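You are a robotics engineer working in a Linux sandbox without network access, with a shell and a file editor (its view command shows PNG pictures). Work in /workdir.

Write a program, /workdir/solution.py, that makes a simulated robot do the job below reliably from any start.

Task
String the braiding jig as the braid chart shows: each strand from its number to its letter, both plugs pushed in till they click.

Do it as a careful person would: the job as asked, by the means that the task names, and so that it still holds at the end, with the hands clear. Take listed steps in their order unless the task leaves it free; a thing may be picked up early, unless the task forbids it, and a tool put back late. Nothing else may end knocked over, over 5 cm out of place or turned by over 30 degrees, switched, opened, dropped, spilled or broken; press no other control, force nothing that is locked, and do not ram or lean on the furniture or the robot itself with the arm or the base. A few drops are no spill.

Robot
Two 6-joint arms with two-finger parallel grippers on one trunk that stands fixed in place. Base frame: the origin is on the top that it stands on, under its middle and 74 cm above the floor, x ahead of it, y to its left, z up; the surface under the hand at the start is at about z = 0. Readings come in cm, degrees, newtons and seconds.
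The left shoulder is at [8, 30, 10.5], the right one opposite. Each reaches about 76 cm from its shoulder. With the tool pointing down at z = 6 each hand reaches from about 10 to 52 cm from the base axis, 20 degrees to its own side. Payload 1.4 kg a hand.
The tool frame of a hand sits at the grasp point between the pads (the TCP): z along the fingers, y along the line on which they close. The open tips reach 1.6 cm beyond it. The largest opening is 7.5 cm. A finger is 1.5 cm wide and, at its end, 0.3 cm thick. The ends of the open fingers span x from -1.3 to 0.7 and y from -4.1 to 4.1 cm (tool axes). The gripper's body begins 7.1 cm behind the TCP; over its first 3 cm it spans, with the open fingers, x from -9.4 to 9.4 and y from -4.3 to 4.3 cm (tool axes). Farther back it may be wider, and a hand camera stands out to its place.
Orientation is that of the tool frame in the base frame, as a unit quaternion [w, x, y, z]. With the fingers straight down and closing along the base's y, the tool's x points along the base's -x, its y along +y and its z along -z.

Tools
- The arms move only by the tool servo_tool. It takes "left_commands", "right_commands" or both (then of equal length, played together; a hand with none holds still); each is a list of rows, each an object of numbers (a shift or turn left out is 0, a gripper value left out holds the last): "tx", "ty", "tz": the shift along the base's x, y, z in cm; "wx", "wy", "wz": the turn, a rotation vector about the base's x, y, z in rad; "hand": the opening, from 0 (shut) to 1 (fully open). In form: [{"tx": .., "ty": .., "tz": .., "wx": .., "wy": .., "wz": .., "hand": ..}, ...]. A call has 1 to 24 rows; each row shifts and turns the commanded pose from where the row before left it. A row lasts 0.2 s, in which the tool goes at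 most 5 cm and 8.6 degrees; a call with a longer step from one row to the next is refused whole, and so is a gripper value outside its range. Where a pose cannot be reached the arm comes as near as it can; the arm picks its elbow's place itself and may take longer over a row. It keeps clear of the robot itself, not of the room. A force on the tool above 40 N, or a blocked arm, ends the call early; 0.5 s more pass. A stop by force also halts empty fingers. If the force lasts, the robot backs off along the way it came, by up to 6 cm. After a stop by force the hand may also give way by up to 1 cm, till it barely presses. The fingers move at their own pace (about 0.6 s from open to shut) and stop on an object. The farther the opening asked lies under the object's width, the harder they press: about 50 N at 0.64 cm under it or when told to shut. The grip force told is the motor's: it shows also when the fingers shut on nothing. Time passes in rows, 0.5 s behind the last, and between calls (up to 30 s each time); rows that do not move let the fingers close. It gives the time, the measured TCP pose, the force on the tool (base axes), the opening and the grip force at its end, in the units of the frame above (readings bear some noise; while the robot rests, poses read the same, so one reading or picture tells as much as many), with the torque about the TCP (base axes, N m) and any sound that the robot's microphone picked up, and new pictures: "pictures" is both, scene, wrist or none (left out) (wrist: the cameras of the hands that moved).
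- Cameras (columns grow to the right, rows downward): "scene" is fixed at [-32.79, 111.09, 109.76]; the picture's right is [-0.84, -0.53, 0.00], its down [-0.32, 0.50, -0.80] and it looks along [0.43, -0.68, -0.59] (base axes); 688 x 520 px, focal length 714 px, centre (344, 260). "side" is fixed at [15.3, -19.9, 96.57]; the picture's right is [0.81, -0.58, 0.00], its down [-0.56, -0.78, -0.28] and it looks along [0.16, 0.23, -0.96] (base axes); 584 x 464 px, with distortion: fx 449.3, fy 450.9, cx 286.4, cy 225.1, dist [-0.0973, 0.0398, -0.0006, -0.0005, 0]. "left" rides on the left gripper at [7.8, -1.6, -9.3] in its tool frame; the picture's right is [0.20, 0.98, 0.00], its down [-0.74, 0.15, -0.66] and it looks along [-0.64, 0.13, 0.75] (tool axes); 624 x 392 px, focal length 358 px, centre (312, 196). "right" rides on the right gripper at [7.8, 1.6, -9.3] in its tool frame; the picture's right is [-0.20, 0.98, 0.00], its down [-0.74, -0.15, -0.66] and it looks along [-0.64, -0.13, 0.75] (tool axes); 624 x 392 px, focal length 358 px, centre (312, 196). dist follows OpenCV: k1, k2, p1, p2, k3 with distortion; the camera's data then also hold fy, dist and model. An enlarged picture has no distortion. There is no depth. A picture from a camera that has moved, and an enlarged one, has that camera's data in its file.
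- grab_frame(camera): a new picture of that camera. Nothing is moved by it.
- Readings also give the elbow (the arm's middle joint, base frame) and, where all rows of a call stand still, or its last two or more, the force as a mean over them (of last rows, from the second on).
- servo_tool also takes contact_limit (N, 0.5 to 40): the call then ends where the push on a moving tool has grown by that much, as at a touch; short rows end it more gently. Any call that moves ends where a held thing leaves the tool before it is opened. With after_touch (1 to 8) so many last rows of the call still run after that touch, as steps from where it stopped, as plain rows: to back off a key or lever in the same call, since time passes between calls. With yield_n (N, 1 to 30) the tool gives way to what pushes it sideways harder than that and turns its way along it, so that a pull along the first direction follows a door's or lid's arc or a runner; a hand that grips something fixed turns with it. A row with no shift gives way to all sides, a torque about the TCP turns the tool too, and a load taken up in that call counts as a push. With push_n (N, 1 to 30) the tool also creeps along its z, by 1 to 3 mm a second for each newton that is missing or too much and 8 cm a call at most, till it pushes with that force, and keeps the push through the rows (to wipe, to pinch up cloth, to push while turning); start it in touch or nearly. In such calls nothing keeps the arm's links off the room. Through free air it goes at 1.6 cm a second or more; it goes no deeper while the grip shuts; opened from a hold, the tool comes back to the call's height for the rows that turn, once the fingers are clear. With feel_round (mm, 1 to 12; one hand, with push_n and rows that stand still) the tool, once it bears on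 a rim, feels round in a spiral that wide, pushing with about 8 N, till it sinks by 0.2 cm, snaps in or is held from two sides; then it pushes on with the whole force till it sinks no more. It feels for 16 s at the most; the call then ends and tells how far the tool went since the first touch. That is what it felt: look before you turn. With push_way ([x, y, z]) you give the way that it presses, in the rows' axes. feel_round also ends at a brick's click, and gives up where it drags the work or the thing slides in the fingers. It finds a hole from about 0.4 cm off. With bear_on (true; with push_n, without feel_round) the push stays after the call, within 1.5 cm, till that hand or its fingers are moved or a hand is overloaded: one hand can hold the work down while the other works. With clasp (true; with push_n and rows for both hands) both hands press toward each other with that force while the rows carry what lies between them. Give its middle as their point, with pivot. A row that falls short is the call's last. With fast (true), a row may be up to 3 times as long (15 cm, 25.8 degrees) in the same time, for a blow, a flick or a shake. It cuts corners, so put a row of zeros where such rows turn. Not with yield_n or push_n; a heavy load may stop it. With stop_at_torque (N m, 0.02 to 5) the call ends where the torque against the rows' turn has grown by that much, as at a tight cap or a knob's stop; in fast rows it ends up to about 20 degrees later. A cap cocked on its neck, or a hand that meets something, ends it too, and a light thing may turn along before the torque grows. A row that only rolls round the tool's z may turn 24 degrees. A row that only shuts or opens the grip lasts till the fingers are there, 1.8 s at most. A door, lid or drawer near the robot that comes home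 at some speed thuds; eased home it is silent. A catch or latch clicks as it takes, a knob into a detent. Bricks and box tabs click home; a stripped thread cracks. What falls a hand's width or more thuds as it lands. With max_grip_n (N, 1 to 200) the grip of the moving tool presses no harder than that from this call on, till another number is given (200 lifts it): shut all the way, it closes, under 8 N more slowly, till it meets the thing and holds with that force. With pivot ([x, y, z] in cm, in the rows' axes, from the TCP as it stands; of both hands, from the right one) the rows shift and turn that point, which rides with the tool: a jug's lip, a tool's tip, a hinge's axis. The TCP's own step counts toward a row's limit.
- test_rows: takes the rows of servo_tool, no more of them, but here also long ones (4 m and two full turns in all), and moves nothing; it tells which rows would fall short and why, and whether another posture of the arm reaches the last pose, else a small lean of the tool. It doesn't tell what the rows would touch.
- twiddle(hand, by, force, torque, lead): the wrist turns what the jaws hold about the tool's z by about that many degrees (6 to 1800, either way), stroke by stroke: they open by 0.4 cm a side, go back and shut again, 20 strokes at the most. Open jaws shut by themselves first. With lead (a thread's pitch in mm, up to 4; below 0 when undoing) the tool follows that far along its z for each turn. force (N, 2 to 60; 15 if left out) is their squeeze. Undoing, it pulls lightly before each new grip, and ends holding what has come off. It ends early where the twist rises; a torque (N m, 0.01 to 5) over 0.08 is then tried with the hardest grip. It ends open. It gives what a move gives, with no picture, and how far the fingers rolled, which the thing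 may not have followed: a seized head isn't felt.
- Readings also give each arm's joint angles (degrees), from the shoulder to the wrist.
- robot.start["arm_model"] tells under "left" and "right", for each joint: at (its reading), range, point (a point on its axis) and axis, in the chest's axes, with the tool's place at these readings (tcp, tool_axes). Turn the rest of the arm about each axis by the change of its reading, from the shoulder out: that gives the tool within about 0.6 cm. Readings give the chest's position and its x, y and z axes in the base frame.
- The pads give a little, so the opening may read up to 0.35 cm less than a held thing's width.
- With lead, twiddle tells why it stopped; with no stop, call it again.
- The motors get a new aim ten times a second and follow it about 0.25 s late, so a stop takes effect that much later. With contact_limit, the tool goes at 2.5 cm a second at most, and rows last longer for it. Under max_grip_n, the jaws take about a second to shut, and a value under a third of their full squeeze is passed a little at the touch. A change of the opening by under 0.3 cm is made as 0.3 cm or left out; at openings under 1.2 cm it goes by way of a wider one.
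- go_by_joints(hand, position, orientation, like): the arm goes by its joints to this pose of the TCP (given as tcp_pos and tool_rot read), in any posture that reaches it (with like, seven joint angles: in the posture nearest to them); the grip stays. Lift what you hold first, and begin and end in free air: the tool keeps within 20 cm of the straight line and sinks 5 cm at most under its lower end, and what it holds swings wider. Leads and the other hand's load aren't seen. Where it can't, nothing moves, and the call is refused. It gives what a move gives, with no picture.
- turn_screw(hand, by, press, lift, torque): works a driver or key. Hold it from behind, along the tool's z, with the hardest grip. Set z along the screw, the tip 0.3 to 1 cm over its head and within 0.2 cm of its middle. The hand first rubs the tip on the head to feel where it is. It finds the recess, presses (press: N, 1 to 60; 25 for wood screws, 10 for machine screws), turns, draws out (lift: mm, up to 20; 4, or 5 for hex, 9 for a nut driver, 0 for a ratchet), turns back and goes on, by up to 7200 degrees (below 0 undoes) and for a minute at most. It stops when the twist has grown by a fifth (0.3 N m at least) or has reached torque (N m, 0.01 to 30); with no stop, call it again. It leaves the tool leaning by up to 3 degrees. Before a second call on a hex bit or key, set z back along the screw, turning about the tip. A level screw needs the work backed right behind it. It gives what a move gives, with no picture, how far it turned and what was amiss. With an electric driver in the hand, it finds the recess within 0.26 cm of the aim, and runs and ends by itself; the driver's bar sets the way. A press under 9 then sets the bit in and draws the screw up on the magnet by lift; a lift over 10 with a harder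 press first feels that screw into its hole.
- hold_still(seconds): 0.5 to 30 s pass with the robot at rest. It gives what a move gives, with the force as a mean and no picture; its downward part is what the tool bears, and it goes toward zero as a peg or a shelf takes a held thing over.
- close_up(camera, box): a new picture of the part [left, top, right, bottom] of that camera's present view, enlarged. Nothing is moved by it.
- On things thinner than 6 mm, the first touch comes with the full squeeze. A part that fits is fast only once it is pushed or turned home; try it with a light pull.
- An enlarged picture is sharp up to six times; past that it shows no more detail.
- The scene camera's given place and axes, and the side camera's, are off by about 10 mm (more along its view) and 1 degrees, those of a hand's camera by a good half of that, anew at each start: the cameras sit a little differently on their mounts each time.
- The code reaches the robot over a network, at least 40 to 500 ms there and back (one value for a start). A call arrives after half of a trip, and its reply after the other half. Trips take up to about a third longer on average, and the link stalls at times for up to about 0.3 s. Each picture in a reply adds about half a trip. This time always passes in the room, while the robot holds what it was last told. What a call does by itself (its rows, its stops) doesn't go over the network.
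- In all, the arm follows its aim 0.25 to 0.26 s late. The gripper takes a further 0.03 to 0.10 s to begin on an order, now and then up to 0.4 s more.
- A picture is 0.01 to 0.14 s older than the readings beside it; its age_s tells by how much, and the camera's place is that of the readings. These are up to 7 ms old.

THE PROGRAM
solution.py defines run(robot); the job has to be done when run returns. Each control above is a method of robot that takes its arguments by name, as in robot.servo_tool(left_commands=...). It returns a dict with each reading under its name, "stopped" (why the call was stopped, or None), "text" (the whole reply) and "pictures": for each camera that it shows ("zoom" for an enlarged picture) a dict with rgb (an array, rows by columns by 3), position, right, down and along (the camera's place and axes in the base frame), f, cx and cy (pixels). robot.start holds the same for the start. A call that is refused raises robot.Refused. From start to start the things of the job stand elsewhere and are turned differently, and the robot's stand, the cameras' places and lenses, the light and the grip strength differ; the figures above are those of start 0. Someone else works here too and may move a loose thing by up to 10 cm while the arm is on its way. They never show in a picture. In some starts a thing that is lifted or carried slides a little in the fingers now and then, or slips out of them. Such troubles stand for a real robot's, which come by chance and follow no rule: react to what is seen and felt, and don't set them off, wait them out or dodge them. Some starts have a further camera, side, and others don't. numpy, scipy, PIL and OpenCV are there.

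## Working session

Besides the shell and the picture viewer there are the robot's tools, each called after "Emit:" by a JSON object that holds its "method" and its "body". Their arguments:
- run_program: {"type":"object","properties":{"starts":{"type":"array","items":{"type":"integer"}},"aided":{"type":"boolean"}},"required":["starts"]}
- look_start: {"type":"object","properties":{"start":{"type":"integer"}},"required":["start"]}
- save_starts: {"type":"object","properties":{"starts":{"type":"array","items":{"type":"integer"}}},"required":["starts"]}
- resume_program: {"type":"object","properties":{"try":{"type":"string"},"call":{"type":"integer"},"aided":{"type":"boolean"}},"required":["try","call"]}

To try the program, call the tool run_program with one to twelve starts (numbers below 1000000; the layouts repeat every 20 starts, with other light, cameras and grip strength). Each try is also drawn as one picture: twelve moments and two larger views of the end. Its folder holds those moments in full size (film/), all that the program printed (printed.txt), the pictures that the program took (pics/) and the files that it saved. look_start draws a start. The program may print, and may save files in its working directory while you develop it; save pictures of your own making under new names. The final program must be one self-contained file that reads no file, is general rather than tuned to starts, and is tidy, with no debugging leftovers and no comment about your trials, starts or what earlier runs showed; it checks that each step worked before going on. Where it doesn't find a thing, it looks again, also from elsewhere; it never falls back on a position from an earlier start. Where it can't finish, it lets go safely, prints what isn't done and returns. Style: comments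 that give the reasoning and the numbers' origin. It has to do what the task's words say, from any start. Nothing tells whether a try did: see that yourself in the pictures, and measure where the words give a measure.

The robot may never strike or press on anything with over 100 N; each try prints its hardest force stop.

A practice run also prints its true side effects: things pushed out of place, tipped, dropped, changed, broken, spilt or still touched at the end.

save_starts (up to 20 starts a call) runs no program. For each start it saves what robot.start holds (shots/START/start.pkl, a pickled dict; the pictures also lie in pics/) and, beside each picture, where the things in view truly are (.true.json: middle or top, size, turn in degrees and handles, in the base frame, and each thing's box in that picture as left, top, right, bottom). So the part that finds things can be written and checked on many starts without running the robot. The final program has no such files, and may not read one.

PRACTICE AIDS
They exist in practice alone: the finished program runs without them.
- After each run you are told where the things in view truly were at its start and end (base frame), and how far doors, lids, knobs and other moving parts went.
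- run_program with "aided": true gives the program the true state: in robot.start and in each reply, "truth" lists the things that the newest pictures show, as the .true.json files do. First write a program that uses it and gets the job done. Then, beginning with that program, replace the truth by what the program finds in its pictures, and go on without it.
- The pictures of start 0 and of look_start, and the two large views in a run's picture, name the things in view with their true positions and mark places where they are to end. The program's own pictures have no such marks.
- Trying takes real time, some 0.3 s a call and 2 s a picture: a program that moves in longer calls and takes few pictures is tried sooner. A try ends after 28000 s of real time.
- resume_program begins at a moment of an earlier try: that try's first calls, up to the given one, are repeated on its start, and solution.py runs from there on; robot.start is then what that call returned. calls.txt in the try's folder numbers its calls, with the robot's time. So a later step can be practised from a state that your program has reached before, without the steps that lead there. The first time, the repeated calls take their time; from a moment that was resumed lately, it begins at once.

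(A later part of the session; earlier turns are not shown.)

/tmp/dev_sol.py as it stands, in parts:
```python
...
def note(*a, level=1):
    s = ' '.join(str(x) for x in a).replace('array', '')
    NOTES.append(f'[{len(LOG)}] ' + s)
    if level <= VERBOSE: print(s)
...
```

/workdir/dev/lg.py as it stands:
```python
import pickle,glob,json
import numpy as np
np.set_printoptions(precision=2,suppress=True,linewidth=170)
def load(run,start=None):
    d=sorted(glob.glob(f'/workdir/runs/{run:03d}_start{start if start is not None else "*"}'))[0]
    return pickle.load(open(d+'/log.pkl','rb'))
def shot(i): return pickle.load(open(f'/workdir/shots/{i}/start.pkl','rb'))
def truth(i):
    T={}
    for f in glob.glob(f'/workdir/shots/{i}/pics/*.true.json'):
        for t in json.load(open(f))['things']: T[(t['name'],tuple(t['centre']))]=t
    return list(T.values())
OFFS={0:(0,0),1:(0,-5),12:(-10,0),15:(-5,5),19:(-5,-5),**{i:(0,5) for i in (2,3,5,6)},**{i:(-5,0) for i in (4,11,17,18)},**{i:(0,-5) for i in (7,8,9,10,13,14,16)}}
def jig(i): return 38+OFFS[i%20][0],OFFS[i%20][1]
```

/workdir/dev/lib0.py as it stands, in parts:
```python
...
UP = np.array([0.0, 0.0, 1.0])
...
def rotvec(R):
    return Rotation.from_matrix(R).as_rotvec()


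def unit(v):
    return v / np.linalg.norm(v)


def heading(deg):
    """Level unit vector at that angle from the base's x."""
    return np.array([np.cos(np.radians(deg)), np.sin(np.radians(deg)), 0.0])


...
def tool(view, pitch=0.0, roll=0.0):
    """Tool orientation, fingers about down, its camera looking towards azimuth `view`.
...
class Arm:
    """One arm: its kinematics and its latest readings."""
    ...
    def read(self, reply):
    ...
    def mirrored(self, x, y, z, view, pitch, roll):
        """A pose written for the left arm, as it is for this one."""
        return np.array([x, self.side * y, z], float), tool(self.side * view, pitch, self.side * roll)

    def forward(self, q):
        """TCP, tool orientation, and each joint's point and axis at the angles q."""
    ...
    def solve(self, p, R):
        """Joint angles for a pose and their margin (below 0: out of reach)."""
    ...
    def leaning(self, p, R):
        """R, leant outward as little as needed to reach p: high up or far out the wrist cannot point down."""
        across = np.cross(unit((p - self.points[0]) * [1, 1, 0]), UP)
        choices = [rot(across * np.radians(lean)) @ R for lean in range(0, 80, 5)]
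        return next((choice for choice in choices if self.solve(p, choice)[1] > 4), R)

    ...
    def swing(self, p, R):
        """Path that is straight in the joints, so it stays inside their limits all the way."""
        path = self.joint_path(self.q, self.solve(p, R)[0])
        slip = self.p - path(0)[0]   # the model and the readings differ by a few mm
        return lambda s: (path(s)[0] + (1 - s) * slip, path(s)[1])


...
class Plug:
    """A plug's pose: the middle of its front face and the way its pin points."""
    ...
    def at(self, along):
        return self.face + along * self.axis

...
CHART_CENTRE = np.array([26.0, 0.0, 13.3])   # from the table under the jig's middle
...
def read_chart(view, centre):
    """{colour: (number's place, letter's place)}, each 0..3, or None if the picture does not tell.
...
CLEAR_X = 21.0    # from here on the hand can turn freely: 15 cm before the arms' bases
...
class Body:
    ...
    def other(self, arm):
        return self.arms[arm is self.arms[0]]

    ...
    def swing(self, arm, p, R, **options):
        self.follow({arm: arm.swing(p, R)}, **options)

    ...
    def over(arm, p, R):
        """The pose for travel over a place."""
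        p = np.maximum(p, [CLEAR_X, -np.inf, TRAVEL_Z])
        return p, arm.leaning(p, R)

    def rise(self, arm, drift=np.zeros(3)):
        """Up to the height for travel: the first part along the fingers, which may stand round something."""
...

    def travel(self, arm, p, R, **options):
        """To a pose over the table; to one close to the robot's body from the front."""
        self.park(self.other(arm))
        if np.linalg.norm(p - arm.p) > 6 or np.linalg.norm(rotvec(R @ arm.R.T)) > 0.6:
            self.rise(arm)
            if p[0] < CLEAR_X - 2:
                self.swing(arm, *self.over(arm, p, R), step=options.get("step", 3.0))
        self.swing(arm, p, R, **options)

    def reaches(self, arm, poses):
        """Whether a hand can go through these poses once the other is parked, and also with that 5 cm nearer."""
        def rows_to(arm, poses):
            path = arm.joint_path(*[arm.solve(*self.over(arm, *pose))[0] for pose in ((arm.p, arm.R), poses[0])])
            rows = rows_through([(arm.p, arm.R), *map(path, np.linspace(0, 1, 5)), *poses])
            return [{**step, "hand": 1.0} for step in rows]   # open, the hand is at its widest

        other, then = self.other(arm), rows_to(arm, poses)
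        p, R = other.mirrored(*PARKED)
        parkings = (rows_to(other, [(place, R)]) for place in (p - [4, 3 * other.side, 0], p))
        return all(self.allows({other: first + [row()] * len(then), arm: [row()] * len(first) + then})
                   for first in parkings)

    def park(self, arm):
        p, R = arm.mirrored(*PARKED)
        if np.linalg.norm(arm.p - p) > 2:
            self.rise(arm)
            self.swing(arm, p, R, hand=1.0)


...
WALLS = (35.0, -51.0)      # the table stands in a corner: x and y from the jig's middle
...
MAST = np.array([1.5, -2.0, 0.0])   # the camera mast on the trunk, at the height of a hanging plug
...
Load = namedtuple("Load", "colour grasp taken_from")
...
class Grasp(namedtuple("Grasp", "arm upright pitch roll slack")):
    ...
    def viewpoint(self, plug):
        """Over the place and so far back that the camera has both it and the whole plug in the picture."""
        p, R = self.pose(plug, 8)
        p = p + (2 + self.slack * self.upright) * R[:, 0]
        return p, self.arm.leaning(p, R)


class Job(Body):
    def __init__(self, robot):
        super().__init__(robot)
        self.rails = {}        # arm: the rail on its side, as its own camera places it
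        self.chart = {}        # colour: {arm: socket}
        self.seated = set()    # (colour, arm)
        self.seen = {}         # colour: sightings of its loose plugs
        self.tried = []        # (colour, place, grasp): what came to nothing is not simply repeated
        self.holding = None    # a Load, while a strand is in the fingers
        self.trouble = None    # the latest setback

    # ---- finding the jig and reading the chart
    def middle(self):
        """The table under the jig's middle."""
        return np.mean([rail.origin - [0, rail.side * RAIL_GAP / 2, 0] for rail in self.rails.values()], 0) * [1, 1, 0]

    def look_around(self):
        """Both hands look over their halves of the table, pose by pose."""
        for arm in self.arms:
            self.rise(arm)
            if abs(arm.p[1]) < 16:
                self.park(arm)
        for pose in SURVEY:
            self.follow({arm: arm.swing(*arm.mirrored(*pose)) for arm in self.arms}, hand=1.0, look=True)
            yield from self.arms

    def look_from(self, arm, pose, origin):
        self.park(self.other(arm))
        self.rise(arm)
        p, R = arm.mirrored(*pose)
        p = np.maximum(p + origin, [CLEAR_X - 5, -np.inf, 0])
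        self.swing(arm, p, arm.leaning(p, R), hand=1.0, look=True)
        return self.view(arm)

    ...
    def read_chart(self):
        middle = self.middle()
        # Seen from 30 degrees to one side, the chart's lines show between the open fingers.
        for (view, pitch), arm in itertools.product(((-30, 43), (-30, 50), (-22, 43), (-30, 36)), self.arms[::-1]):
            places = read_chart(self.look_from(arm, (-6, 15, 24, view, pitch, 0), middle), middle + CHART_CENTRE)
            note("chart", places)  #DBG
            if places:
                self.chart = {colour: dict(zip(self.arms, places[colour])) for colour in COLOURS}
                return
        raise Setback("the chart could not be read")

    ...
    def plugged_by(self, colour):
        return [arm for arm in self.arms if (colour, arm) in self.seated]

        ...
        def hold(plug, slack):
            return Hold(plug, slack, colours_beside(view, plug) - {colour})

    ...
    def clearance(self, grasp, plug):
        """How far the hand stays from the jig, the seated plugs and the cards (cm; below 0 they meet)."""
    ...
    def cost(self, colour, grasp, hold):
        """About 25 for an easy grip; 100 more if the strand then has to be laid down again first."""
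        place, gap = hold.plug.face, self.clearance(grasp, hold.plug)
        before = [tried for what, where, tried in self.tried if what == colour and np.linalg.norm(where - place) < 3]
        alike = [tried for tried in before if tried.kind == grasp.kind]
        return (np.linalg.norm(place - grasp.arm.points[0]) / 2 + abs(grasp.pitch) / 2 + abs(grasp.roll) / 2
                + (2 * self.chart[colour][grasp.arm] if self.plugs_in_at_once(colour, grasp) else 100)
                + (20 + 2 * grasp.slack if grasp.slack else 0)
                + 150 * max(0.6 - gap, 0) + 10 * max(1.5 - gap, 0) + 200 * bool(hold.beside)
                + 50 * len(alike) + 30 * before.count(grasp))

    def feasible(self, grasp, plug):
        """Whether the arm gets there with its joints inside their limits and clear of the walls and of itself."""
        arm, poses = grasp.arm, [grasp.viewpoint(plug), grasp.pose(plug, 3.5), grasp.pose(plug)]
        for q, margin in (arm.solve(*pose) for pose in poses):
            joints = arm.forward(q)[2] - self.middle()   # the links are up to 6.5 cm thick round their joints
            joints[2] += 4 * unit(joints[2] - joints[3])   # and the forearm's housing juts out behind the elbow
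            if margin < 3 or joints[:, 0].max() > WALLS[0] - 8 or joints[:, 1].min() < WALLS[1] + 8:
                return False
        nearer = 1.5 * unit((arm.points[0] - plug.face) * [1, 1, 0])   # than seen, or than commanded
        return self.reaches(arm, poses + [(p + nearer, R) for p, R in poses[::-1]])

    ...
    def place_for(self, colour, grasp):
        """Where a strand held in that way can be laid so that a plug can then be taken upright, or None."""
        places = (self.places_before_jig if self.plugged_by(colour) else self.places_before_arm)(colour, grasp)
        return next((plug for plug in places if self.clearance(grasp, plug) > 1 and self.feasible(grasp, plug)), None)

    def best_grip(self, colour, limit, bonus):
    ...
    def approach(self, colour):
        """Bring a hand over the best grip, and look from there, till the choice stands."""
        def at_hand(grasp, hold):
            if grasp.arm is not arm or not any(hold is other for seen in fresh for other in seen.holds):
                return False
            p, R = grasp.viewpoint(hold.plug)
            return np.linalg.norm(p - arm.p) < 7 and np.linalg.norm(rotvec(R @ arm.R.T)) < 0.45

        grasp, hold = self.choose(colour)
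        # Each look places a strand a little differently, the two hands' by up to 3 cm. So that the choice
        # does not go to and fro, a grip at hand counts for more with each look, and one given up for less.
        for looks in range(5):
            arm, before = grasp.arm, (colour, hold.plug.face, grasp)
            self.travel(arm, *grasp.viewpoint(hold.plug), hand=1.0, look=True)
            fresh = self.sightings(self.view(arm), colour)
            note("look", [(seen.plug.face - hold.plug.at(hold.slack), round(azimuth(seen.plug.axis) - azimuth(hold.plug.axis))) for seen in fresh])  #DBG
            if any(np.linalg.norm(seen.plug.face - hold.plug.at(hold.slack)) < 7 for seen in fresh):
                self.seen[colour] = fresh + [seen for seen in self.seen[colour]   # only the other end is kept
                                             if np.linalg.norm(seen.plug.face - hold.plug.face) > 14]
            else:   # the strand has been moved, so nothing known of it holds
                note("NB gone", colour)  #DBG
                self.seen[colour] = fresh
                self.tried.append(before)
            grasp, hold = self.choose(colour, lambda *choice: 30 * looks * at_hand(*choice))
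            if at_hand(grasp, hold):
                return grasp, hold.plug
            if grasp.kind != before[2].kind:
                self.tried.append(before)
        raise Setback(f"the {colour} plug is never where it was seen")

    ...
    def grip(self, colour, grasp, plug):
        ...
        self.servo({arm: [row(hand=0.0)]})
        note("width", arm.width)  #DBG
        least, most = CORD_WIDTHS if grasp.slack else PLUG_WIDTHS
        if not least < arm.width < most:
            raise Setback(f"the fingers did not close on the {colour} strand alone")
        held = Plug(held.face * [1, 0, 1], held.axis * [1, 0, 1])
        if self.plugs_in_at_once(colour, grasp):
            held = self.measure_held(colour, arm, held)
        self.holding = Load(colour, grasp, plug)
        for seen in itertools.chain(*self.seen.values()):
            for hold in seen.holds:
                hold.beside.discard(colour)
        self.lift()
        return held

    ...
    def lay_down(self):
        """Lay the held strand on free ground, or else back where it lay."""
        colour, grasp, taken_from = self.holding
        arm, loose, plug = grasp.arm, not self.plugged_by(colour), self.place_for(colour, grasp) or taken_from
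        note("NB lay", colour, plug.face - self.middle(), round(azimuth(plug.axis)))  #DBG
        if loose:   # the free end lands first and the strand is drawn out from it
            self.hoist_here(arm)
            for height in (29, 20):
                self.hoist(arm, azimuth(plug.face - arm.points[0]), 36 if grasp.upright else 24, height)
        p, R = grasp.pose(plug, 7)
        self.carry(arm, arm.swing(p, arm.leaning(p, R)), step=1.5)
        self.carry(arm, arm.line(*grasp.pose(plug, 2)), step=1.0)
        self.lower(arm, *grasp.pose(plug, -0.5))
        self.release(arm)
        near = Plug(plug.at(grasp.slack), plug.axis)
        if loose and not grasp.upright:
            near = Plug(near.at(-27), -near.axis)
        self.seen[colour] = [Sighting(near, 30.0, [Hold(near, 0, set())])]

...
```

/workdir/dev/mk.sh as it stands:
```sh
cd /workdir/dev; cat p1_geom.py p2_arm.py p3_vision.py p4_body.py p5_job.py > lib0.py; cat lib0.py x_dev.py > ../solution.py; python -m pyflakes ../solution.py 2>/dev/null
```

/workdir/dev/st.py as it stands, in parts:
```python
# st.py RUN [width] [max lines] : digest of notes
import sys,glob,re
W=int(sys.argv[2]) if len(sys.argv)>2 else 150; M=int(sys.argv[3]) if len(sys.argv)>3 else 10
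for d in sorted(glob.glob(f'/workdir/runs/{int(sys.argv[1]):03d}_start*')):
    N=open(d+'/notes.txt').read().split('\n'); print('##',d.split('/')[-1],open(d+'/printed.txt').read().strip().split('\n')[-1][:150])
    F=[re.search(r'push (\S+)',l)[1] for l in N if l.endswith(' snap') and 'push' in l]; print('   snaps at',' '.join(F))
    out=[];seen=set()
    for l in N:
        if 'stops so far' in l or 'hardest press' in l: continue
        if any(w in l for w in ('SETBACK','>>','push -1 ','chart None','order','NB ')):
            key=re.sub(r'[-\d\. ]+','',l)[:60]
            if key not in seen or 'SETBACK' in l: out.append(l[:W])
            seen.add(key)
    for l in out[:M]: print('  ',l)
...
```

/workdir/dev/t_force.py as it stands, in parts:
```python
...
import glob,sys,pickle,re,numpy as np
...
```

```bash
cd /workdir/dev; cat > t_lookwall2.py <<'E'
from dbg import *
import itertools
np.set_printoptions(precision=1,suppress=True,linewidth=200)
L=pickle.load(open('/workdir/runs/038_start4312/log.pkl','rb'))
a=Arm(L[0][3],'right')
def gap(p,R,yc=5):
    q,m=a.solve(p,a.leaning(p,R)); J=a.forward(q)[2]; rear=J[2]+4*unit(J[2]-J[3]); return rear[1]-yc+51-5.6
print('hoist (yc=5)')
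for r,h in ((20,29),(24,29),(30,29),(24,20),(36,29)):
    print(r,h,[round(gap(a.points[0]*[1,1,0]+r*heading(b)+h*UP,tool(b)),1) for b in (0,20,40,50,60,70,80,90)])
print('over poses x=21, by y, worst over views')
for y in (-30,-25,-20,-15,-10,-5,0,5):
    print(y,[round(min(gap(np.array([21,y,12.5]),tool(v,pi,ro)) for v in range(-90,181,30) if a.solve(np.array([21,y,12.5]),tool(v,pi,ro))[1]>3),1) for pi,ro in ((0,0),(15,0),(30,0),(0,18),(0,-18))])
print('plug in, jig 28,5 / 33,5')
for xc in (28,33):
  for k in range(4):
    s=np.array([xc+6-4*k,5-11.3,3.3])
    print(xc,k,[round(gap(s+[0,dy,dz],tool(90,0,-ro)),1) for ro in (15,30) for dy,dz in ((3,1),(0,6),(3,12))])
print('lay_tail')
for xc in (28,33):
  for k in range(4):
    socket=np.array([xc+6-4*k,5-11.3,0])
    for angle in range(158 - 8 * k, 90, -4):
        way = heading(angle)
        if np.linalg.norm(socket + 28 * way - MAST) > 9: break
    print(xc,k,angle,[round(gap(socket+19*way+h*UP,tool(min(angle,142))),1) for h in (31,20)])
E
python t_lookwall2.py
```

```text
hoist (yc=5)
20 29 [np.float64(10.4), np.float64(6.3), np.float64(2.7), np.float64(1.2), np.float64(-0.0), np.float64(-0.9), np.float64(-1.4), np.float64(-1.6)]
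24 29 [np.float64(10.4), np.float64(7.3), np.float64(4.5), np.float64(3.4), np.float64(2.5), np.float64(1.8), np.float64(1.4), np.float64(1.2)]
30 29 [np.float64(10.4), np.float64(9.9), np.float64(9.4), np.float64(9.2), np.float64(9.0), np.float64(8.9), np.float64(8.8), np.float64(8.8)]
24 20 [np.float64(10.4), np.float64(9.2), np.float64(8.0), np.float64(7.6), np.float64(7.2), np.float64(6.9), np.float64(6.8), np.float64(6.7)]
36 29 [np.float64(10.4), np.float64(11.1), np.float64(11.6), np.float64(11.9), np.float64(12.1), np.float64(12.2), np.float64(12.3), np.float64(12.3)]
over poses x=21, by y, worst over views
-30 [np.float64(4.9), np.float64(10.4), np.float64(5.6), np.float64(11.4), np.float64(2.4)]
-25 [np.float64(2.7), np.float64(5.7), np.float64(0.9), np.float64(9.2), np.float64(-1.7)]
-20 [np.float64(1.1), np.float64(3.2), np.float64(-1.5), np.float64(5.6), np.float64(-3.3)]
-15 [np.float64(3.1), np.float64(3.4), np.float64(-1.4), np.float64(1.5), np.float64(-2.8)]
-10 [np.float64(6.5), np.float64(5.5), np.float64(0.5), np.float64(1.1), np.float64(-0.2)]
-5 [np.float64(8.5), np.float64(8.7), np.float64(3.3), np.float64(3.2), np.float64(3.7)]
0 [np.float64(12.9), np.float64(12.5), np.float64(7.0), np.float64(7.9), np.float64(6.5)]
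5 [np.float64(17.5), np.float64(16.8), np.float64(11.1), np.float64(11.5), np.float64(10.7)]
plug in, jig 28,5 / 33,5
28 0 [np.float64(18.1), np.float64(15.4), np.float64(17.6), np.float64(16.8), np.float64(13.3), np.float64(15.0)]
28 1 [np.float64(17.0), np.float64(13.9), np.float64(16.1), np.float64(15.8), np.float64(11.9), np.float64(13.8)]
28 2 [np.float64(16.0), np.float64(12.5), np.float64(14.8), np.float64(15.1), np.float64(10.8), np.float64(12.8)]
28 3 [np.float64(15.0), np.float64(11.2), np.float64(13.6), np.float64(14.6), np.float64(10.0), np.float64(12.1)]
33 0 [np.float64(19.5), np.float64(17.1), np.float64(19.7), np.float64(18.0), np.float64(15.0), np.float64(16.7)]
33 1 [np.float64(18.4), np.float64(15.7), np.float64(18.0), np.float64(17.0), np.float64(13.6), np.float64(15.3)]
33 2 [np.float64(17.3), np.float64(14.3), np.float64(16.5), np.float64(16.1), np.float64(12.3), np.float64(14.0)]
33 3 [np.float64(16.2), np.float64(12.8), np.float64(15.1), np.float64(15.2), np.float64(11.0), np.float64(13.0)]
lay_tail
28 0 158 [np.float64(7.1), np.float64(12.5)]
28 1 150 [np.float64(8.9), np.float64(12.2)]
28 2 142 [np.float64(11.1), np.float64(14.4)]
28 3 134 [np.float64(13.9), np.float64(17.1)]
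33 0 158 [np.float64(8.2), np.float64(13.7)]
33 1 150 [np.float64(9.7), np.float64(13.1)]
33 2 142 [np.float64(11.4), np.float64(14.8)]
33 3 134 [np.float64(14.1), np.float64(17.3)]
```

```bash
cd /workdir/dev; cp p4_body.py p4_body.v038; cp p5_job.py p5_job.v038; python - <<'E'
s=open('p4_body.py').read()
old=s[s.index('    def travel(self'):s.index('    def reaches(self')]
new='''    def travel(self, arm, p, R, **options):
        """To a pose over the table; to one close to the robot's body from the front, and slowly."""
        close = p[0] < CLEAR_X - 2
        self.park(self.other(arm))
        if np.linalg.norm(p - arm.p) > 6 or np.linalg.norm(rotvec(R @ arm.R.T)) > 0.6:
            self.rise(arm)
            if close:
                self.swing(arm, *self.over(arm, p, R))
        self.swing(arm, p, R, step=1.0 if close else 3.0, **options)

'''
s=s.replace(old,new); open('p4_body.py','w').write(s)

s=open('p5_job.py').read()
def rep(a,b):
    global s
    assert s.count(a)==1,(s.count(a),a)
    s=s.replace(a,b)
rep('''        self.tried = []        # (colour, place, grasp): what came to nothing is not simply repeated
''','''        self.tried = []        # (colour, place, grasp): what came to nothing is not simply repeated
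        self.given_up = []     # the same for grips dropped on a closer look; kept only till a strand is moved
        self.laid = []         # (colour, place) of each plug that was laid down
''')
rep('''    def look_around(self):
''','''    def clear_of_walls(self, arm, q):
        joints = arm.forward(q)[2] - self.middle()   # the links are up to 6.5 cm thick round their joints
        joints[2] += 4 * unit(joints[2] - joints[3])   # and the forearm's housing juts out behind the elbow
        return joints[:, 0].max() < WALLS[0] - 8 and joints[:, 1].min() > WALLS[1] + 8

    def look_around(self):
''')
rep('''            places = read_chart(self.look_from(arm, (-6, 15, 24, view, pitch, 0), middle), middle + CHART_CENTRE)
''','''            pose = (-6, 15, 24, view, pitch, 0)
            p, R = arm.mirrored(*pose)
            if not self.clear_of_walls(arm, arm.solve(p + middle, R)[0]):
                continue
            places = read_chart(self.look_from(arm, pose, middle), middle + CHART_CENTRE)
''')
rep('''note("chart", places)''','''note("chart", arm.name, places)''')
rep('''        for q, margin in (arm.solve(*pose) for pose in poses):
            joints = arm.forward(q)[2] - self.middle()   # the links are up to 6.5 cm thick round their joints
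            joints[2] += 4 * unit(joints[2] - joints[3])   # and the forearm's housing juts out behind the elbow
            if margin < 3 or joints[:, 0].max() > WALLS[0] - 8 or joints[:, 1].min() < WALLS[1] + 8:
                return False
''','''        if any(margin < 3 or not self.clear_of_walls(arm, q) for q, margin in (arm.solve(*pose) for pose in poses)):
            return False
''')
rep('''        before = [tried for what, where, tried in self.tried if what == colour and np.linalg.norm(where - place) < 3]
''','''        before = [tried for what, where, tried in self.tried + self.given_up
                  if what == colour and np.linalg.norm(where - place) < 3]
''')
rep('''                self.seen[colour] = fresh
                self.tried.append(before)
''','''                self.seen[colour] = fresh
                self.given_up.append(before)
''')
rep('''            if grasp.kind != before[2].kind:
                self.tried.append(before)
''','''            if grasp.kind != before[2].kind:
                self.given_up.append(before)
''')
rep('''        self.holding = Load(colour, grasp, plug)
''','''        self.holding, self.given_up = Load(colour, grasp, plug), []
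''')
rep('''        places = (self.places_before_jig if self.plugged_by(colour) else self.places_before_arm)(colour, grasp)
        return next((plug for plug in places if self.clearance(grasp, plug) > 1 and self.feasible(grasp, plug)), None)
''','''        def times_used(plug):   # if the strand has to be laid down again, that was no good place
            return sum(what == colour and np.linalg.norm(where - plug.at(grasp.slack)) < 3 for what, where in self.laid)

        places = (self.places_before_jig if self.plugged_by(colour) else self.places_before_arm)(colour, grasp)
        return next((plug for plug in sorted(places, key=times_used)
                     if self.clearance(grasp, plug) > 1 and self.feasible(grasp, plug)), None)
''')
rep('''        near = Plug(plug.at(grasp.slack), plug.axis)
''','''        near = Plug(plug.at(grasp.slack), plug.axis)
        self.laid.append((colour, near.face))
''')
open('p5_job.py','w').write(s)
E
sh mk.sh; awk 'length>120' lib0.py | grep -v '#DBG'
```

```text
(no output)
```

```bash
cd /workdir/dev; awk '{i=substr($1,2)+0; if(i>=77&&i<=112)print}' ../runs/038_start4216/notes.txt | sed 's/  */ /g' | cut -c1-130
```

```text
[77] test every row is in reach
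[78] test every row is in reach
[78] == yellow 8 right True 0 0 0 [-24.65 -18.3 0.69] 170 3.7 
[79] r to [ 21. -22.43 12.5 ] err [-0.08 0.05 0.14] [ 0.04 -0.56 -0.09]
[80] r to [ 12.96 -22.43 9.65] err [2.41 0.26 1.06] [ 0.07 -0.22 0.14]
[80] SETBACK Setback("the right hand did not get there: stopped in row 5 (right hand): the arm was blocked (arm near the robot's b
[81] r to [ 21. -22.17 12.5 ] err [ 0.14 -0.05 0.1 ] [-0. 0. -0.11]
[82] test right hand would fall short: row 15, 16, 17 (row 15: the arm would meet the robot's body; short by 0.3 cm and 
[83] test right hand would fall short: row 12, 16, 17 (row 12: the arm would meet the robot's body; short by 1.4 cm and 
[84] test right hand would fall short: row 17 (row 17: the arm would meet the robot's body; short by 3.0 cm and 0.0 degr
[85] test right hand would fall short: row 17 (row 17: the arm would meet the robot's body; short by 0.5 cm and 0.0 degr
[86] test right hand would fall short: row 12, 15, 16, 17 (row 12: the arm would meet the robot's body; short by 2.0 cm 
[87] test every row is in reach
[88] test every row is in reach
[88] == yellow 17 right True 0 -18 0 [-24.65 -18.3 0.69] 170 3.3 
[89] r to [ 21. -19.7 12.5] err [ 0.01 -0.04 -0.04] [-0.24 -0.01 0.01]
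[90] r to [ 13.44 -19.7 9.21] err [0.23 0.12 0.07] [ 0.93 -0.77 -0.33]
[90] look [(([-0.33, 0.36, -0.13]), 1), (([26.27, -4.37, 0.05]), -179)]
[91] test right hand would fall short: row 12, 13, 14, 15, 16, 17 (row 12: the arm would meet the robot's body; short by
[92] test right hand would fall short: row 12, 13, 14, 15, 16, 17 (row 12: the arm would meet the robot's body; short by
[93] test right hand would fall short: row 15, 16, 17 (row 15: the arm would meet the robot's body; short by 1.1 cm and 
[94] test right hand would fall short: row 16, 17 (row 16: the arm would meet the robot's body; short by 3.5 cm and 0.0 
[95] test right hand would fall short: row 12, 13, 14, 15, 16, 17 (row 12: the arm would meet the robot's body; short by
[96] test right hand would fall short: row 16, 17 (row 16: the arm would meet the robot's body; short by 3.2 cm and 0.0 
[97] test right hand would fall short: row 12, 16, 17 (row 12: the arm would meet the robot's body; short by 0.6 cm and 
[98] test right hand would fall short: row 17 (row 17: the arm would meet the robot's body; short by 1.5 cm and 0.0 degr
[99] test left hand would fall short: row 13, 14, 15, 16 (row 13: the arm would meet the other arm; short by 4.8 cm and 
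[100] test every row is in reach
[101] test every row is in reach
[101] == yellow 41 left True 0 -18 0 [-24.98 -17.94 0.56] 171 4.5 
[102] r to [ 21. -19.58 12.5 ] err [-0.22 0.01 0.04] [-0.84 0.97 0.64]
[103] r to [ 31. -33. 14.] err [ 0.19 0.11 -0.11] [ 0.6 0.02 -0.29]
[105] l to [ 21. -19.26 12.5 ] err [-0.29 0.04 -0.05] [ 0.84 0.65 -1.53]
[106] l to [ 12.2 -19.26 9.03] err [ 0.29 -0.21 -0.39] [-0.33 -0.14 0.32]
[106] look [(([0.54, 1.28, 0.1 ]), 0), (([26.65, -2.63, 0.18]), -180)]
[107] test every row is in reach
[108] test every row is in reach
[108] == yellow 7 left True 0 -10 0 [-24.43 -16.66 0.66] 172 3.5 
[109] l to [ 15.05 -20.34 4.73] err [-0.02 0.47 0.37] [ 0.2 0.19 -0.02]
[110] hover 3.2 0.99 [ 1.24 -0.52 4.64] [1. 0.01 0. ] [ 13.55 -20.97 0.64]
[111] l to [ 15.18 -20.74 3.33] err [ 0.1 -0.46 0.28] [-1.02 -0.49 0.05]
[112] hover 1.8 0.98 [2.04 0.23 2.91] [ 1. 0. -0.01] [ 13.22 -21.21 0.71]
```

```bash
cd /workdir/dev; python - <<'E'
s=open('p5_job.py').read()
def rep(a,b):
    global s
    assert s.count(a)==1,(s.count(a),a)
    s=s.replace(a,b)
rep('''            self.travel(arm, *grasp.viewpoint(hold.plug), hand=1.0, look=True)
''','''            self.tried.append(before)   # it stays on record if the hand does not get there
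            self.travel(arm, *grasp.viewpoint(hold.plug), hand=1.0, look=True)
            self.tried.pop()
''')
rep('''        near = Plug(plug.at(grasp.slack), plug.axis)
        self.laid.append((colour, near.face))
''','''        near = Plug(plug.at(grasp.slack), plug.axis)
''')
rep('''        if loose:   # the free end lands first and the strand is drawn out from it
''','''        self.laid.append((colour, plug.at(grasp.slack)))
        if loose:   # the free end lands first and the strand is drawn out from it
''')
rep("# (colour, place) of each plug that was laid down","# (colour, place): where plugs were to be laid down")
open('p5_job.py','w').write(s)
E
sh mk.sh; awk 'length>120' lib0.py | grep -v '#DBG'
```

```text
(no output)
```

Emit:
{"method": "run_program", "body": {"starts": [4216,4316,4415,4412,4402,4406,4408,4417]}}

```text
start 4216: the program ran to its end; ended at 627 s after 339 calls; force stops 0; side effects: none; picture: runs/039_start4216/film.png
truly, at the start (base frame, cm): orange strand middle [24.0, 15.4, 0.4]; orange cord plug middle [11.4, 14.7, 0.7], turned -89.0 degrees; orange cord plug middle [36.5, 15.0, 0.7], turned -89.0 degrees; green strand middle [26.8, -17.2, 0.4]; green cord plug middle [15.9, -11.0, 0.6], turned -117.0 degrees; green cord plug middle [38.4, -22.1, 0.6], turned -115.0 degrees; blue strand middle [37.0, 21.7, 0.4]; blue cord plug middle [24.5, 23.0, 0.7], turned -98.0 degrees; blue cord plug middle [49.4, 19.3, 0.7], turned -98.0 degrees; yellow strand middle [26.1, -24.9, 0.4]; yellow cord plug middle [13.9, -21.7, 0.7], turned -102.0 degrees; yellow cord plug middle [38.5, -26.9, 0.7], turned -102.0 degrees; round bead middle [37.5, 38.5, 0.9], turned -73.0 degrees; hex bead middle [30.5,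 38.5, 0.8], turned -5.0 degrees; brass stopper middle [37.5, 45.5, 0.8], turned 90.0 degrees; hex bead middle [44.5, 45.5, 0.8], turned -39.0 degrees
truly, at the end (base frame, cm): orange strand middle [40.7, -5.1, 2.4]; orange cord plug middle [43.5, 5.4, 3.3], turned -180.0 degrees; orange cord plug middle [35.5, -14.3, 3.2], turned -180.0 degrees; green strand middle [43.6, -4.0, 2.6]; green cord plug middle [43.5, -14.3, 3.3], turned 0.0 degrees; green cord plug middle [39.5, 5.4, 3.3], turned 0.0 degrees; blue strand middle [35.5, -5.1, 2.3]; blue cord plug middle [35.5, 5.4, 3.3], turned -180.0 degrees; blue cord plug middle [31.5, -14.4, 3.3], turned 180.0 degrees; yellow strand middle [34.4, -5.2, 2.4]; yellow cord plug middle [31.5, 5.4, 3.3], turned 178.0 degrees; yellow cord plug middle [39.5, -14.4, 3.3], turned -180.0 degrees; hex bead middle [30.5, 38.5, 0.8], turned -5.0 degrees; round bead middle [37.5, 38.5, 0.9], turned -73.0 degrees; round bead middle [30.5, 45.5, 0.9], turned 29.0 degrees; bead leaflet middle [63.9, 56.5, 13.3], turned -90.0 degrees
All eight plugs have clicked into the sockets that the chart shows.
seated 8 {'blue': 2, 'yellow': 4, 'orange': 2, 'green': 2}

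start 4316: the program ran to its end; ended at 701 s after 388 calls; force stops 0; side effects: none; picture: runs/039_start4316/film.png
truly, at the start (base frame, cm): orange strand middle [24.0, 15.4, 0.4]; orange cord plug middle [11.4, 14.7, 0.7], turned -89.0 degrees; orange cord plug middle [36.5, 15.0, 0.7], turned -89.0 degrees; green strand middle [26.8, -17.2, 0.4]; green cord plug middle [15.9, -11.0, 0.6], turned -117.0 degrees; green cord plug middle [38.4, -22.1, 0.6], turned -115.0 degrees; blue strand middle [37.0, 21.7, 0.4]; blue cord plug middle [24.5, 23.0, 0.7], turned -98.0 degrees; blue cord plug middle [49.4, 19.3, 0.7], turned -98.0 degrees; yellow strand middle [26.1, -24.9, 0.4]; yellow cord plug middle [13.9, -21.7, 0.7], turned -102.0 degrees; yellow cord plug middle [38.5, -26.9, 0.7], turned -102.0 degrees; round bead middle [37.5, 38.5, 0.9], turned -73.0 degrees; hex bead middle [30.5, 38.5, 0.8], turned -5.0 degrees; brass stopper middle [37.5, 45.5, 0.8], turned 90.0 degrees; hex bead middle [44.5, 45.5, 0.8], turned -39.0 degrees
truly, at the end (base frame, cm): orange strand middle [40.9, -5.2, 2.3]; orange cord plug middle [43.5, 5.4, 3.3], turned -179.0 degrees; orange cord plug middle [35.5, -14.4, 3.3], turned -180.0 degrees; green strand middle [43.6, -4.0, 2.6]; green cord plug middle [43.5, -14.3, 3.3], turned 0.0 degrees; green cord plug middle [39.5, 5.4, 3.3], turned 1.0 degrees; blue strand middle [35.7, -5.0, 2.3]; blue cord plug middle [35.5, 5.3, 3.3], turned -180.0 degrees; blue cord plug middle [31.5, -14.4, 3.2], turned 179.0 degrees; yellow strand middle [34.6, -5.0, 2.6]; yellow cord plug middle [31.5, 5.4, 3.3], turned -179.0 degrees; yellow cord plug middle [39.5, -14.4, 3.3], turned 180.0 degrees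; hex bead middle [30.5, 38.5, 0.8], turned -5.0 degrees; round bead middle [37.5, 38.5, 0.9], turned -73.0 degrees; round bead middle [30.5, 45.5, 0.9], turned 29.0 degrees; brass stopper middle [37.5, 45.5, 0.8], turned 90.0 degrees
All eight plugs have clicked into the sockets that the chart shows.
seated 8 {'blue': 2, 'yellow': 5, 'orange': 3, 'green': 2}

start 4415: the program ran to its end; ended at 663 s after 403 calls; force stops 0; side effects: none; picture: runs/039_start4415/film.png
truly, at the start (base frame, cm): orange strand middle [23.8, 21.0, 0.6]; orange cord plug middle [12.4, 15.5, 0.7], turned 118.0 degrees; orange cord plug middle [34.4, 27.7, 0.7], turned 120.0 degrees; green strand middle [29.4, -22.3, 0.4]; green cord plug middle [17.2, -19.5, 0.7], turned -100.0 degrees; green cord plug middle [41.9, -24.0, 0.7], turned -100.0 degrees; blue strand middle [31.0, 25.9, 0.4]; blue cord plug middle [18.9, 29.4, 0.7], turned -108.0 degrees; blue cord plug middle [42.7, 21.4, 0.7], turned -109.0 degrees; yellow strand middle [33.2, -13.6, 0.4]; yellow cord plug middle [21.1, -9.9, 0.7], turned -104.0 degrees; yellow cord plug middle [45.5, -16.1, 0.7], turned -104.0 degrees; braid chart middle [58.9, 5.5, 13.3], turned -90.0 degrees; round bead middle [25.5, 55.5, 0.9], turned 29.0 degrees; bead leaflet middle [58.9, 66.5, 13.3], turned -90.0 degrees
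truly, at the end (base frame, cm): orange strand middle [33.2, 6.2, 2.5]; orange cord plug middle [38.5, 15.4, 3.3], turned -2.0 degrees; orange cord plug middle [30.5, -4.4, 3.3], turned 1.0 degrees; green strand middle [38.5, 5.9, 2.4]; green cord plug middle [38.5, -4.4, 3.3], turned 0.0 degrees; green cord plug middle [34.5, 15.3, 3.2], turned 0.0 degrees; blue strand middle [28.0, 4.9, 2.6]; blue cord plug middle [30.5, 15.3, 3.2], turned -5.0 degrees; blue cord plug middle [26.5, -4.4, 3.3], turned 0.0 degrees; yellow strand middle [31.9, 6.2, 2.5]; yellow cord plug middle [34.5, -4.4, 3.3], turned -1.0 degrees; yellow cord plug middle [26.5, 15.4, 3.2], turned -1.0 degrees; round bead middle [25.5, 55.5, 0.9], turned 29.0 degrees; braid chart middle [58.9, 5.5, 13.3], turned -90.0 degrees; bead leaflet middle [58.9, 66.5, 13.3], turned -90.0 degrees
All eight plugs have clicked into the sockets that the chart shows.
seated 8 {'orange': 2, 'blue': 4, 'yellow': 3, 'green': 2}

start 4412: the program ran to its end; ended at 691 s after 530 calls; force stops 0; side effects: none; picture: runs/039_start4412/film.png
truly, at the start (base frame, cm): orange strand middle [28.2, 18.1, 0.4]; orange cord plug middle [15.7, 19.7, 0.7], turned -102.0 degrees; orange cord plug middle [40.8, 16.4, 0.7], turned -93.0 degrees; green strand middle [25.8, -27.1, 0.4]; green cord plug middle [14.2, -22.3, 0.7], turned -109.0 degrees; green cord plug middle [37.9, -30.7, 0.7], turned -109.0 degrees; blue strand middle [18.0, 15.8, 0.4]; blue cord plug middle [5.5, 14.8, 0.6], turned -87.0 degrees; blue cord plug middle [30.6, 15.2, 0.6], turned -92.0 degrees; yellow strand middle [19.6, -16.9, 0.4]; yellow cord plug middle [7.0, -16.2, 0.7], turned -91.0 degrees; yellow cord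 plug middle [32.2, -16.5, 0.7], turned -91.0 degrees; round bead middle [27.5, 43.5, 0.9], turned -73.0 degrees; hex bead middle [34.5, 50.5, 0.8], turned -39.0 degrees; hex bead middle [20.5, 43.5, 0.8], turned -5.0 degrees; brass stopper middle [27.5, 50.5, 0.8], turned 90.0 degrees
truly, at the end (base frame, cm): orange strand middle [30.9, -0.2, 2.5]; orange cord plug middle [33.5, 10.3, 3.3], turned 180.0 degrees; orange cord plug middle [25.5, -9.4, 3.3], turned 180.0 degrees; green strand middle [33.7, 0.9, 2.5]; green cord plug middle [33.5, -9.4, 3.3], turned 0.0 degrees; green cord plug middle [29.5, 10.3, 3.2], turned -1.0 degrees; blue strand middle [22.0, 1.0, 2.2]; blue cord plug middle [21.5, -9.4, 3.3], turned 1.0 degrees; blue cord plug middle [25.5, 10.4, 3.2], turned 0.0 degrees; yellow strand middle [27.0, 1.2, 2.5]; yellow cord plug middle [29.5, -9.4, 3.3], turned 0.0 degrees; yellow cord plug middle [21.5, 10.4, 3.2], turned 0.0 degrees; round bead middle [27.5, 43.5, 0.9], turned -73.0 degrees; hex bead middle [20.5, 43.5, 0.8], turned -5.0 degrees; brass stopper middle [27.5, 50.5, 0.8], turned 90.0 degrees; hex bead middle [34.5, 50.5, 0.8], turned -39.0 degrees
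All eight plugs have clicked into the sockets that the chart shows.
seated 8 {'blue': 2, 'yellow': 3, 'orange': 2, 'green': 3}

start 4402: the program ran to its end; ended at 583 s after 308 calls; force stops 0; side effects: none; picture: runs/039_start4402/film.png
truly, at the start (base frame, cm): orange strand middle [28.9, 27.2, 0.4]; orange cord plug middle [16.3, 26.1, 0.7], turned -87.0 degrees; orange cord plug middle [41.5, 27.3, 0.7], turned -87.0 degrees; green strand middle [24.1, -20.6, 0.4]; green cord plug middle [12.8, -15.2, 0.7], turned -113.0 degrees; green cord plug middle [35.9, -25.1, 0.7], turned -113.0 degrees; blue strand middle [25.5, 20.7, 0.4]; blue cord plug middle [13.1, 18.5, 0.7], turned -82.0 degrees; blue cord plug middle [38.1, 21.9, 0.7], turned -82.0 degrees; yellow strand middle [38.3, -18.0, 0.4]; yellow cord plug middle [26.5, -13.7, 0.7], turned -107.0 degrees; yellow cord plug middle [50.5, -21.2, 0.7], turned -107.0 degrees; round bead middle [37.5, 48.5, 0.9], turned -73.0 degrees; hex bead middle [30.5, 48.5, 0.8], turned -5.0 degrees; brass stopper middle [37.5, 55.5, 0.8], turned 90.0 degrees; hex bead middle [44.5, 55.5, 0.8], turned -39.0 degrees
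truly, at the end (base frame, cm): orange strand middle [40.8, 4.9, 2.5]; orange cord plug middle [43.5, 15.4, 3.3], turned -180.0 degrees; orange cord plug middle [35.5, -4.4, 3.3], turned 180.0 degrees; green strand middle [43.6, 6.0, 2.5]; green cord plug middle [43.5, -4.3, 3.3], turned -1.0 degrees; green cord plug middle [39.5, 15.4, 3.3], turned 1.0 degrees; blue strand middle [35.6, 5.1, 2.3]; blue cord plug middle [35.6, 15.3, 3.2], turned -179.0 degrees; blue cord plug middle [31.5, -4.3, 3.2], turned -180.0 degrees; yellow strand middle [36.9, 6.2, 2.4]; yellow cord plug middle [39.5, -4.4, 3.3], turned 0.0 degrees; yellow cord plug middle [31.5, 15.4, 3.3], turned 0.0 degrees; hex bead middle [30.5, 48.5, 0.8], turned -5.0 degrees; round bead middle [37.5, 48.5, 0.9], turned -73.0 degrees; round bead middle [30.5, 55.5, 0.9], turned 29.0 degrees; brass stopper middle [37.5, 55.5, 0.8], turned 90.0 degrees
All eight plugs have clicked into the sockets that the chart shows.
seated 8 {'blue': 3, 'yellow': 2, 'orange': 2, 'green': 2}

start 4406: the program ran to its end; ended at 480 s after 279 calls; force stops 0; side effects: none; picture: runs/039_start4406/film.png
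truly, at the start (base frame, cm): orange strand middle [31.0, 24.6, 0.4]; orange cord plug middle [18.5, 26.1, 0.7], turned -99.0 degrees; orange cord plug middle [43.3, 22.1, 0.7], turned -99.0 degrees; green strand middle [24.9, -19.6, 0.4]; green cord plug middle [13.0, -15.8, 0.7], turned -105.0 degrees; green cord plug middle [37.2, -22.4, 0.7], turned -105.0 degrees; blue strand middle [27.1, 33.3, 0.4]; blue cord plug middle [15.1, 37.1, 0.7], turned -110.0 degrees; blue cord plug middle [38.7, 28.4, 0.7], turned -110.0 degrees; yellow strand middle [37.0, -12.7, 0.4]; yellow cord plug middle [24.7, -10.4, 0.7], turned -98.0 degrees; yellow cord plug middle [49.6, -13.9, 0.7], turned -98.0 degrees; round bead middle [37.5, 48.5, 0.9], turned -73.0 degrees; hex bead middle [30.5, 48.5, 0.8], turned -5.0 degrees; brass stopper middle [37.5, 55.5, 0.8], turned 90.0 degrees; hex bead middle [44.5, 55.5, 0.8], turned -39.0 degrees
truly, at the end (base frame, cm): orange strand middle [40.8, 4.8, 2.5]; orange cord plug middle [43.5, 15.3, 3.3], turned -180.0 degrees; orange cord plug middle [35.5, -4.4, 3.3], turned 179.0 degrees; green strand middle [43.6, 6.0, 2.5]; green cord plug middle [43.5, -4.4, 3.3], turned 0.0 degrees; green cord plug middle [39.5, 15.3, 3.2], turned 1.0 degrees; blue strand middle [35.7, 5.0, 2.3]; blue cord plug middle [35.5, 15.4, 3.3], turned -180.0 degrees; blue cord plug middle [31.5, -4.3, 3.2], turned 179.0 degrees; yellow strand middle [37.0, 6.1, 2.4]; yellow cord plug middle [39.5, -4.4, 3.3], turned 1.0 degrees; yellow cord plug middle [31.5, 15.3, 3.2], turned -1.0 degrees; hex bead middle [30.5, 48.5, 0.8], turned -5.0 degrees; round bead middle [37.5, 48.5, 0.9], turned -73.0 degrees; round bead middle [30.5, 55.5, 0.9],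 turned 29.0 degrees; brass stopper middle [37.5, 55.5, 0.8], turned 90.0 degrees
All eight plugs have clicked into the sockets that the chart shows.
seated 8 {'blue': 2, 'yellow': 2, 'orange': 2, 'green': 2}

start 4408: the program ran to its end; ended at 614 s after 375 calls; force stops 0; side effects: none; picture: runs/039_start4408/film.png
truly, at the start (base frame, cm): orange strand middle [27.9, 13.3, 0.4]; orange cord plug middle [15.5, 15.2, 0.7], turned -101.0 degrees; orange cord plug middle [40.2, 10.4, 0.7], turned -101.0 degrees; green strand middle [28.0, -26.4, 0.4]; green cord plug middle [15.6, -24.6, 0.7], turned -94.0 degrees; green cord plug middle [40.6, -27.2, 0.7], turned -95.0 degrees; blue strand middle [34.0, 23.5, 0.4]; blue cord plug middle [21.5, 24.0, 0.7], turned -95.0 degrees; blue cord plug middle [46.5, 21.9, 0.7], turned -95.0 degrees; yellow strand middle [26.9, -27.1, 0.5]; yellow cord plug middle [14.5, -29.6, 0.6], turned -77.0 degrees; yellow cord plug middle [38.9, -23.4, 0.6], turned -75.0 degrees; round bead middle [37.5, 38.5, 0.9], turned -73.0 degrees; hex bead middle [30.5, 38.5, 0.8], turned -5.0 degrees; brass stopper middle [37.5, 45.5, 0.8], turned 90.0 degrees; hex bead middle [44.5, 45.5, 0.8], turned -39.0 degrees
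truly, at the end (base frame, cm): orange strand middle [41.0, -5.2, 2.9]; orange cord plug middle [43.6, 5.4, 3.3], turned -178.0 degrees; orange cord plug middle [35.5, -14.4, 3.2], turned -176.0 degrees; green strand middle [43.7, -4.0, 2.7]; green cord plug middle [43.5, -14.4, 3.3], turned -1.0 degrees; green cord plug middle [39.5, 5.4, 3.2], turned 1.0 degrees; blue strand middle [33.7, -4.6, 4.6]; blue cord plug middle [35.5, 5.4, 3.3], turned -179.0 degrees; blue cord plug middle [31.5, -14.4, 3.3], turned -179.0 degrees; yellow strand middle [37.1, -3.7, 3.1]; yellow cord plug middle [39.5, -14.3, 3.3], turned 0.0 degrees; yellow cord plug middle [31.5, 5.4, 3.3], turned 0.0 degrees; hex bead middle [30.5, 38.5, 0.8], turned -5.0 degrees; round bead middle [37.5, 38.5, 0.9], turned -73.0 degrees; bead leaflet middle [63.9, 56.5, 13.3], turned -90.0 degrees; braid chart middle [64.2, -4.2, 13.3], turned -91.0 degrees
All eight plugs have clicked into the sockets that the chart shows.
seated 8 {'blue': 3, 'yellow': 3, 'orange': 2, 'green': 2}

start 4417: the program ran to its end; ended at 495 s after 283 calls; force stops 0; side effects: none; picture: runs/039_start4417/film.png
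truly, at the start (base frame, cm): orange strand middle [29.7, 19.6, 0.5]; orange cord plug middle [17.1, 18.7, 0.6], turned -88.0 degrees; orange cord plug middle [42.3, 19.4, 0.7], turned -89.0 degrees; green strand middle [33.1, -29.5, 0.4]; green cord plug middle [20.6, -27.6, 0.7], turned -96.0 degrees; green cord plug middle [45.6, -30.3, 0.7], turned -96.0 degrees; blue strand middle [33.8, 20.5, 0.4]; blue cord plug middle [22.6, 26.2, 0.7], turned -119.0 degrees; blue cord plug middle [44.5, 13.8, 0.7], turned -119.0 degrees; yellow strand middle [35.6, -21.4, 0.4]; yellow cord plug middle [23.1, -21.2, 0.7], turned -88.0 degrees; yellow cord plug middle [48.2, -20.5, 0.7], turned -88.0 degrees; round bead middle [32.5, 43.5, 0.9], turned -73.0 degrees; hex bead middle [39.5, 50.5, 0.8], turned -39.0 degrees; round bead middle [25.5, 50.5, 0.9], turned 29.0 degrees; braid chart middle [59.0, 3.9, 13.3], turned -92.0 degrees
truly, at the end (base frame, cm): orange strand middle [36.0, -0.2, 2.3]; orange cord plug middle [38.5, 10.4, 3.3], turned -180.0 degrees; orange cord plug middle [30.5, -9.4, 3.3], turned 178.0 degrees; green strand middle [36.9, 1.3, 2.4]; green cord plug middle [38.5, -9.4, 3.3], turned 1.0 degrees; green cord plug middle [34.4, 10.3, 3.3], turned -2.0 degrees; blue strand middle [30.6, 0.0, 2.4]; blue cord plug middle [30.5, 10.4, 3.3], turned -180.0 degrees; blue cord plug middle [26.5, -9.4, 3.3], turned 180.0 degrees; yellow strand middle [31.9, 1.2, 2.6]; yellow cord plug middle [34.5, -9.3, 3.3], turned 0.0 degrees; yellow cord plug middle [26.5, 10.4, 3.2], turned 1.0 degrees; round bead middle [25.5, 50.5, 0.9], turned 29.0 degrees; bead leaflet middle [58.9, 61.5, 13.3], turned -90.0 degrees; braid chart middle [59.0, 3.9, 13.3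], turned -92.0 degrees
All eight plugs have clicked into the sockets that the chart shows.
seated 8 {'orange': 2, 'blue': 2, 'yellow': 2, 'green': 2}
```

```bash
cd /workdir/dev; python st.py 39 170 14; python t_wall.py 039 3; python t_force.py 039 9; grep -h '\] chart' ../runs/039_*/notes.txt | cut -c1-120
```

```text
## 039_start4216 seated 8 {'blue': 2, 'yellow': 4, 'orange': 2, 'green': 2}
   snaps at 16 19 19 19 16 19 19 19
   [14] order ['blue', 'yellow', 'orange', 'green']
   [80] SETBACK Setback("the right hand did not get there: stopped in row 11 (right hand): the arm was blocked (arm near the robot's body); the commanded pose is now the mea
   [133] NB gone yellow
   [173] NB lay yellow [-17.84  -6.24   0.65] -124
## 039_start4316 seated 8 {'blue': 2, 'yellow': 5, 'orange': 3, 'green': 2}
   snaps at 19 16 16 16 16 16 19 16
   [13] order ['blue', 'yellow', 'orange', 'green']
   [144] NB lay yellow [-17.81  -6.2    0.65] -124
   [252] NB lay orange [-8.39 -1.8   0.65] -137
## 039_start4402 seated 8 {'blue': 3, 'yellow': 2, 'orange': 2, 'green': 2}
   snaps at 19 19 16 16 16 19 16 19
   [13] order ['blue', 'yellow', 'orange', 'green']
   [66] NB lay blue [-14.21  -2.03   0.65] -133
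   [131]   push -1 [0.23 2.15 0.15] [ 0.01 -0.81 -0.07] [-1.34, -1.8, -0.51] None
## 039_start4406 seated 8 {'blue': 2, 'yellow': 2, 'orange': 2, 'green': 2}
   snaps at 16 16 16 16 16 16 16 16
   [13] order ['blue', 'yellow', 'orange', 'green']
## 039_start4408 seated 8 {'blue': 3, 'yellow': 3, 'orange': 2, 'green': 2}
   snaps at 16 19 16 16 16 16 16 16
   [13] order ['blue', 'yellow', 'orange', 'green']
   [53] NB gone blue
   [86] NB lay blue [-14.82   1.82   0.65] -140
   [161] NB lay yellow [ 13.11 -30.07   0.65] -6
## 039_start4412 seated 8 {'blue': 2, 'yellow': 3, 'orange': 2, 'green': 3}
   snaps at 16 16 16 16 16 16 16 19
   [13] order ['blue', 'yellow', 'orange', 'green']
   [75] NB gone blue
   [256] NB lay yellow [ 18.7  -35.6    0.65] -9
   [451] NB lay green [ 22.98 -29.37   0.65] 0
## 039_start4415 seated 8 {'orange': 2, 'blue': 4, 'yellow': 3, 'green': 2}
   snaps at 16 19 19 16 16 16 19 19
   [14] order ['orange', 'blue', 'yellow', 'green']
   [127] NB lay blue [-4.5  24.75  0.65] -180
   [263] NB lay yellow [ 18.59 -35.16   0.65] 0
## 039_start4417 seated 8 {'orange': 2, 'blue': 2, 'yellow': 2, 'green': 2}
   snaps at 16 19 16 16 19 16 16 19
   [13] order ['orange', 'blue', 'yellow', 'green']
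## elbow-side
   2.5 039_start4412 right 12 1.0 [ 21.6 -16.2  24.2]
   2.7 039_start4406 right 231 1.0 [ 21.1 -16.7  29.2]
   3.0 039_start4402 right 259 1.0 [ 21.  -14.7  29.7]
## wrist-side
   5.0 039_start4415 right 266 1.0 [ 49.  -31.3   8.5]
   5.9 039_start4406 right 20 1.0 [ 30.9 -33.   13.6]
   6.0 039_start4406 right 8 1.0 [ 31.1 -33.1  13.8]
   6.2 039_start4402 right 16 1.0 [ 30.7 -32.7  13.6]
## hand-side
   3.6 039_start4406 right 8 0.67 [ 28.7 -32.1  13.7]
   3.6 039_start4415 right 8 0.67 [ 28.7 -32.1  13.7]
   3.7 039_start4402 right 8 0.67 [ 28.7 -32.1  13.8]
   7.8 039_start4406 right 20 1.0 [ 30.9 -33.   13.6]
## front
   3.2 039_start4412 right 262 1.0 [ 45.1 -35.5   1.8]
   3.3 039_start4412 right 457 1.0 [ 49.4 -29.8   1.3]
   3.4 039_start4415 right 270 0.83 [ 49.6 -30.7   4.6]
   3.4 039_start4412 right 264 0.17 [ 45.  -36.4   5.9]
039_start4216 80rS [0, -1, -1] z10.0 w7.5
[14] chart right {'orange': (0, 2), 'green': (1, 0), 'blue': (2, 3), 'yellow': (3, 1)}
[13] chart right {'orange': (0, 2), 'green': (1, 0), 'blue': (2, 3), 'yellow': (3, 1)}
[13] chart right {'orange': (0, 2), 'green': (1, 0), 'blue': (2, 3), 'yellow': (3, 1)}
[13] chart right {'orange': (0, 2), 'green': (1, 0), 'blue': (2, 3), 'yellow': (3, 1)}
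[13] chart right {'orange': (0, 2), 'green': (1, 0), 'blue': (2, 3), 'yellow': (3, 1)}
[13] chart right {'orange': (0, 2), 'green': (1, 0), 'blue': (2, 3), 'yellow': (3, 1)}
[14] chart left {'orange': (0, 2), 'green': (1, 0), 'blue': (2, 3), 'yellow': (3, 1)}
[13] chart right {'orange': (0, 2), 'green': (1, 0), 'blue': (2, 3), 'yellow': (3, 1)}
```

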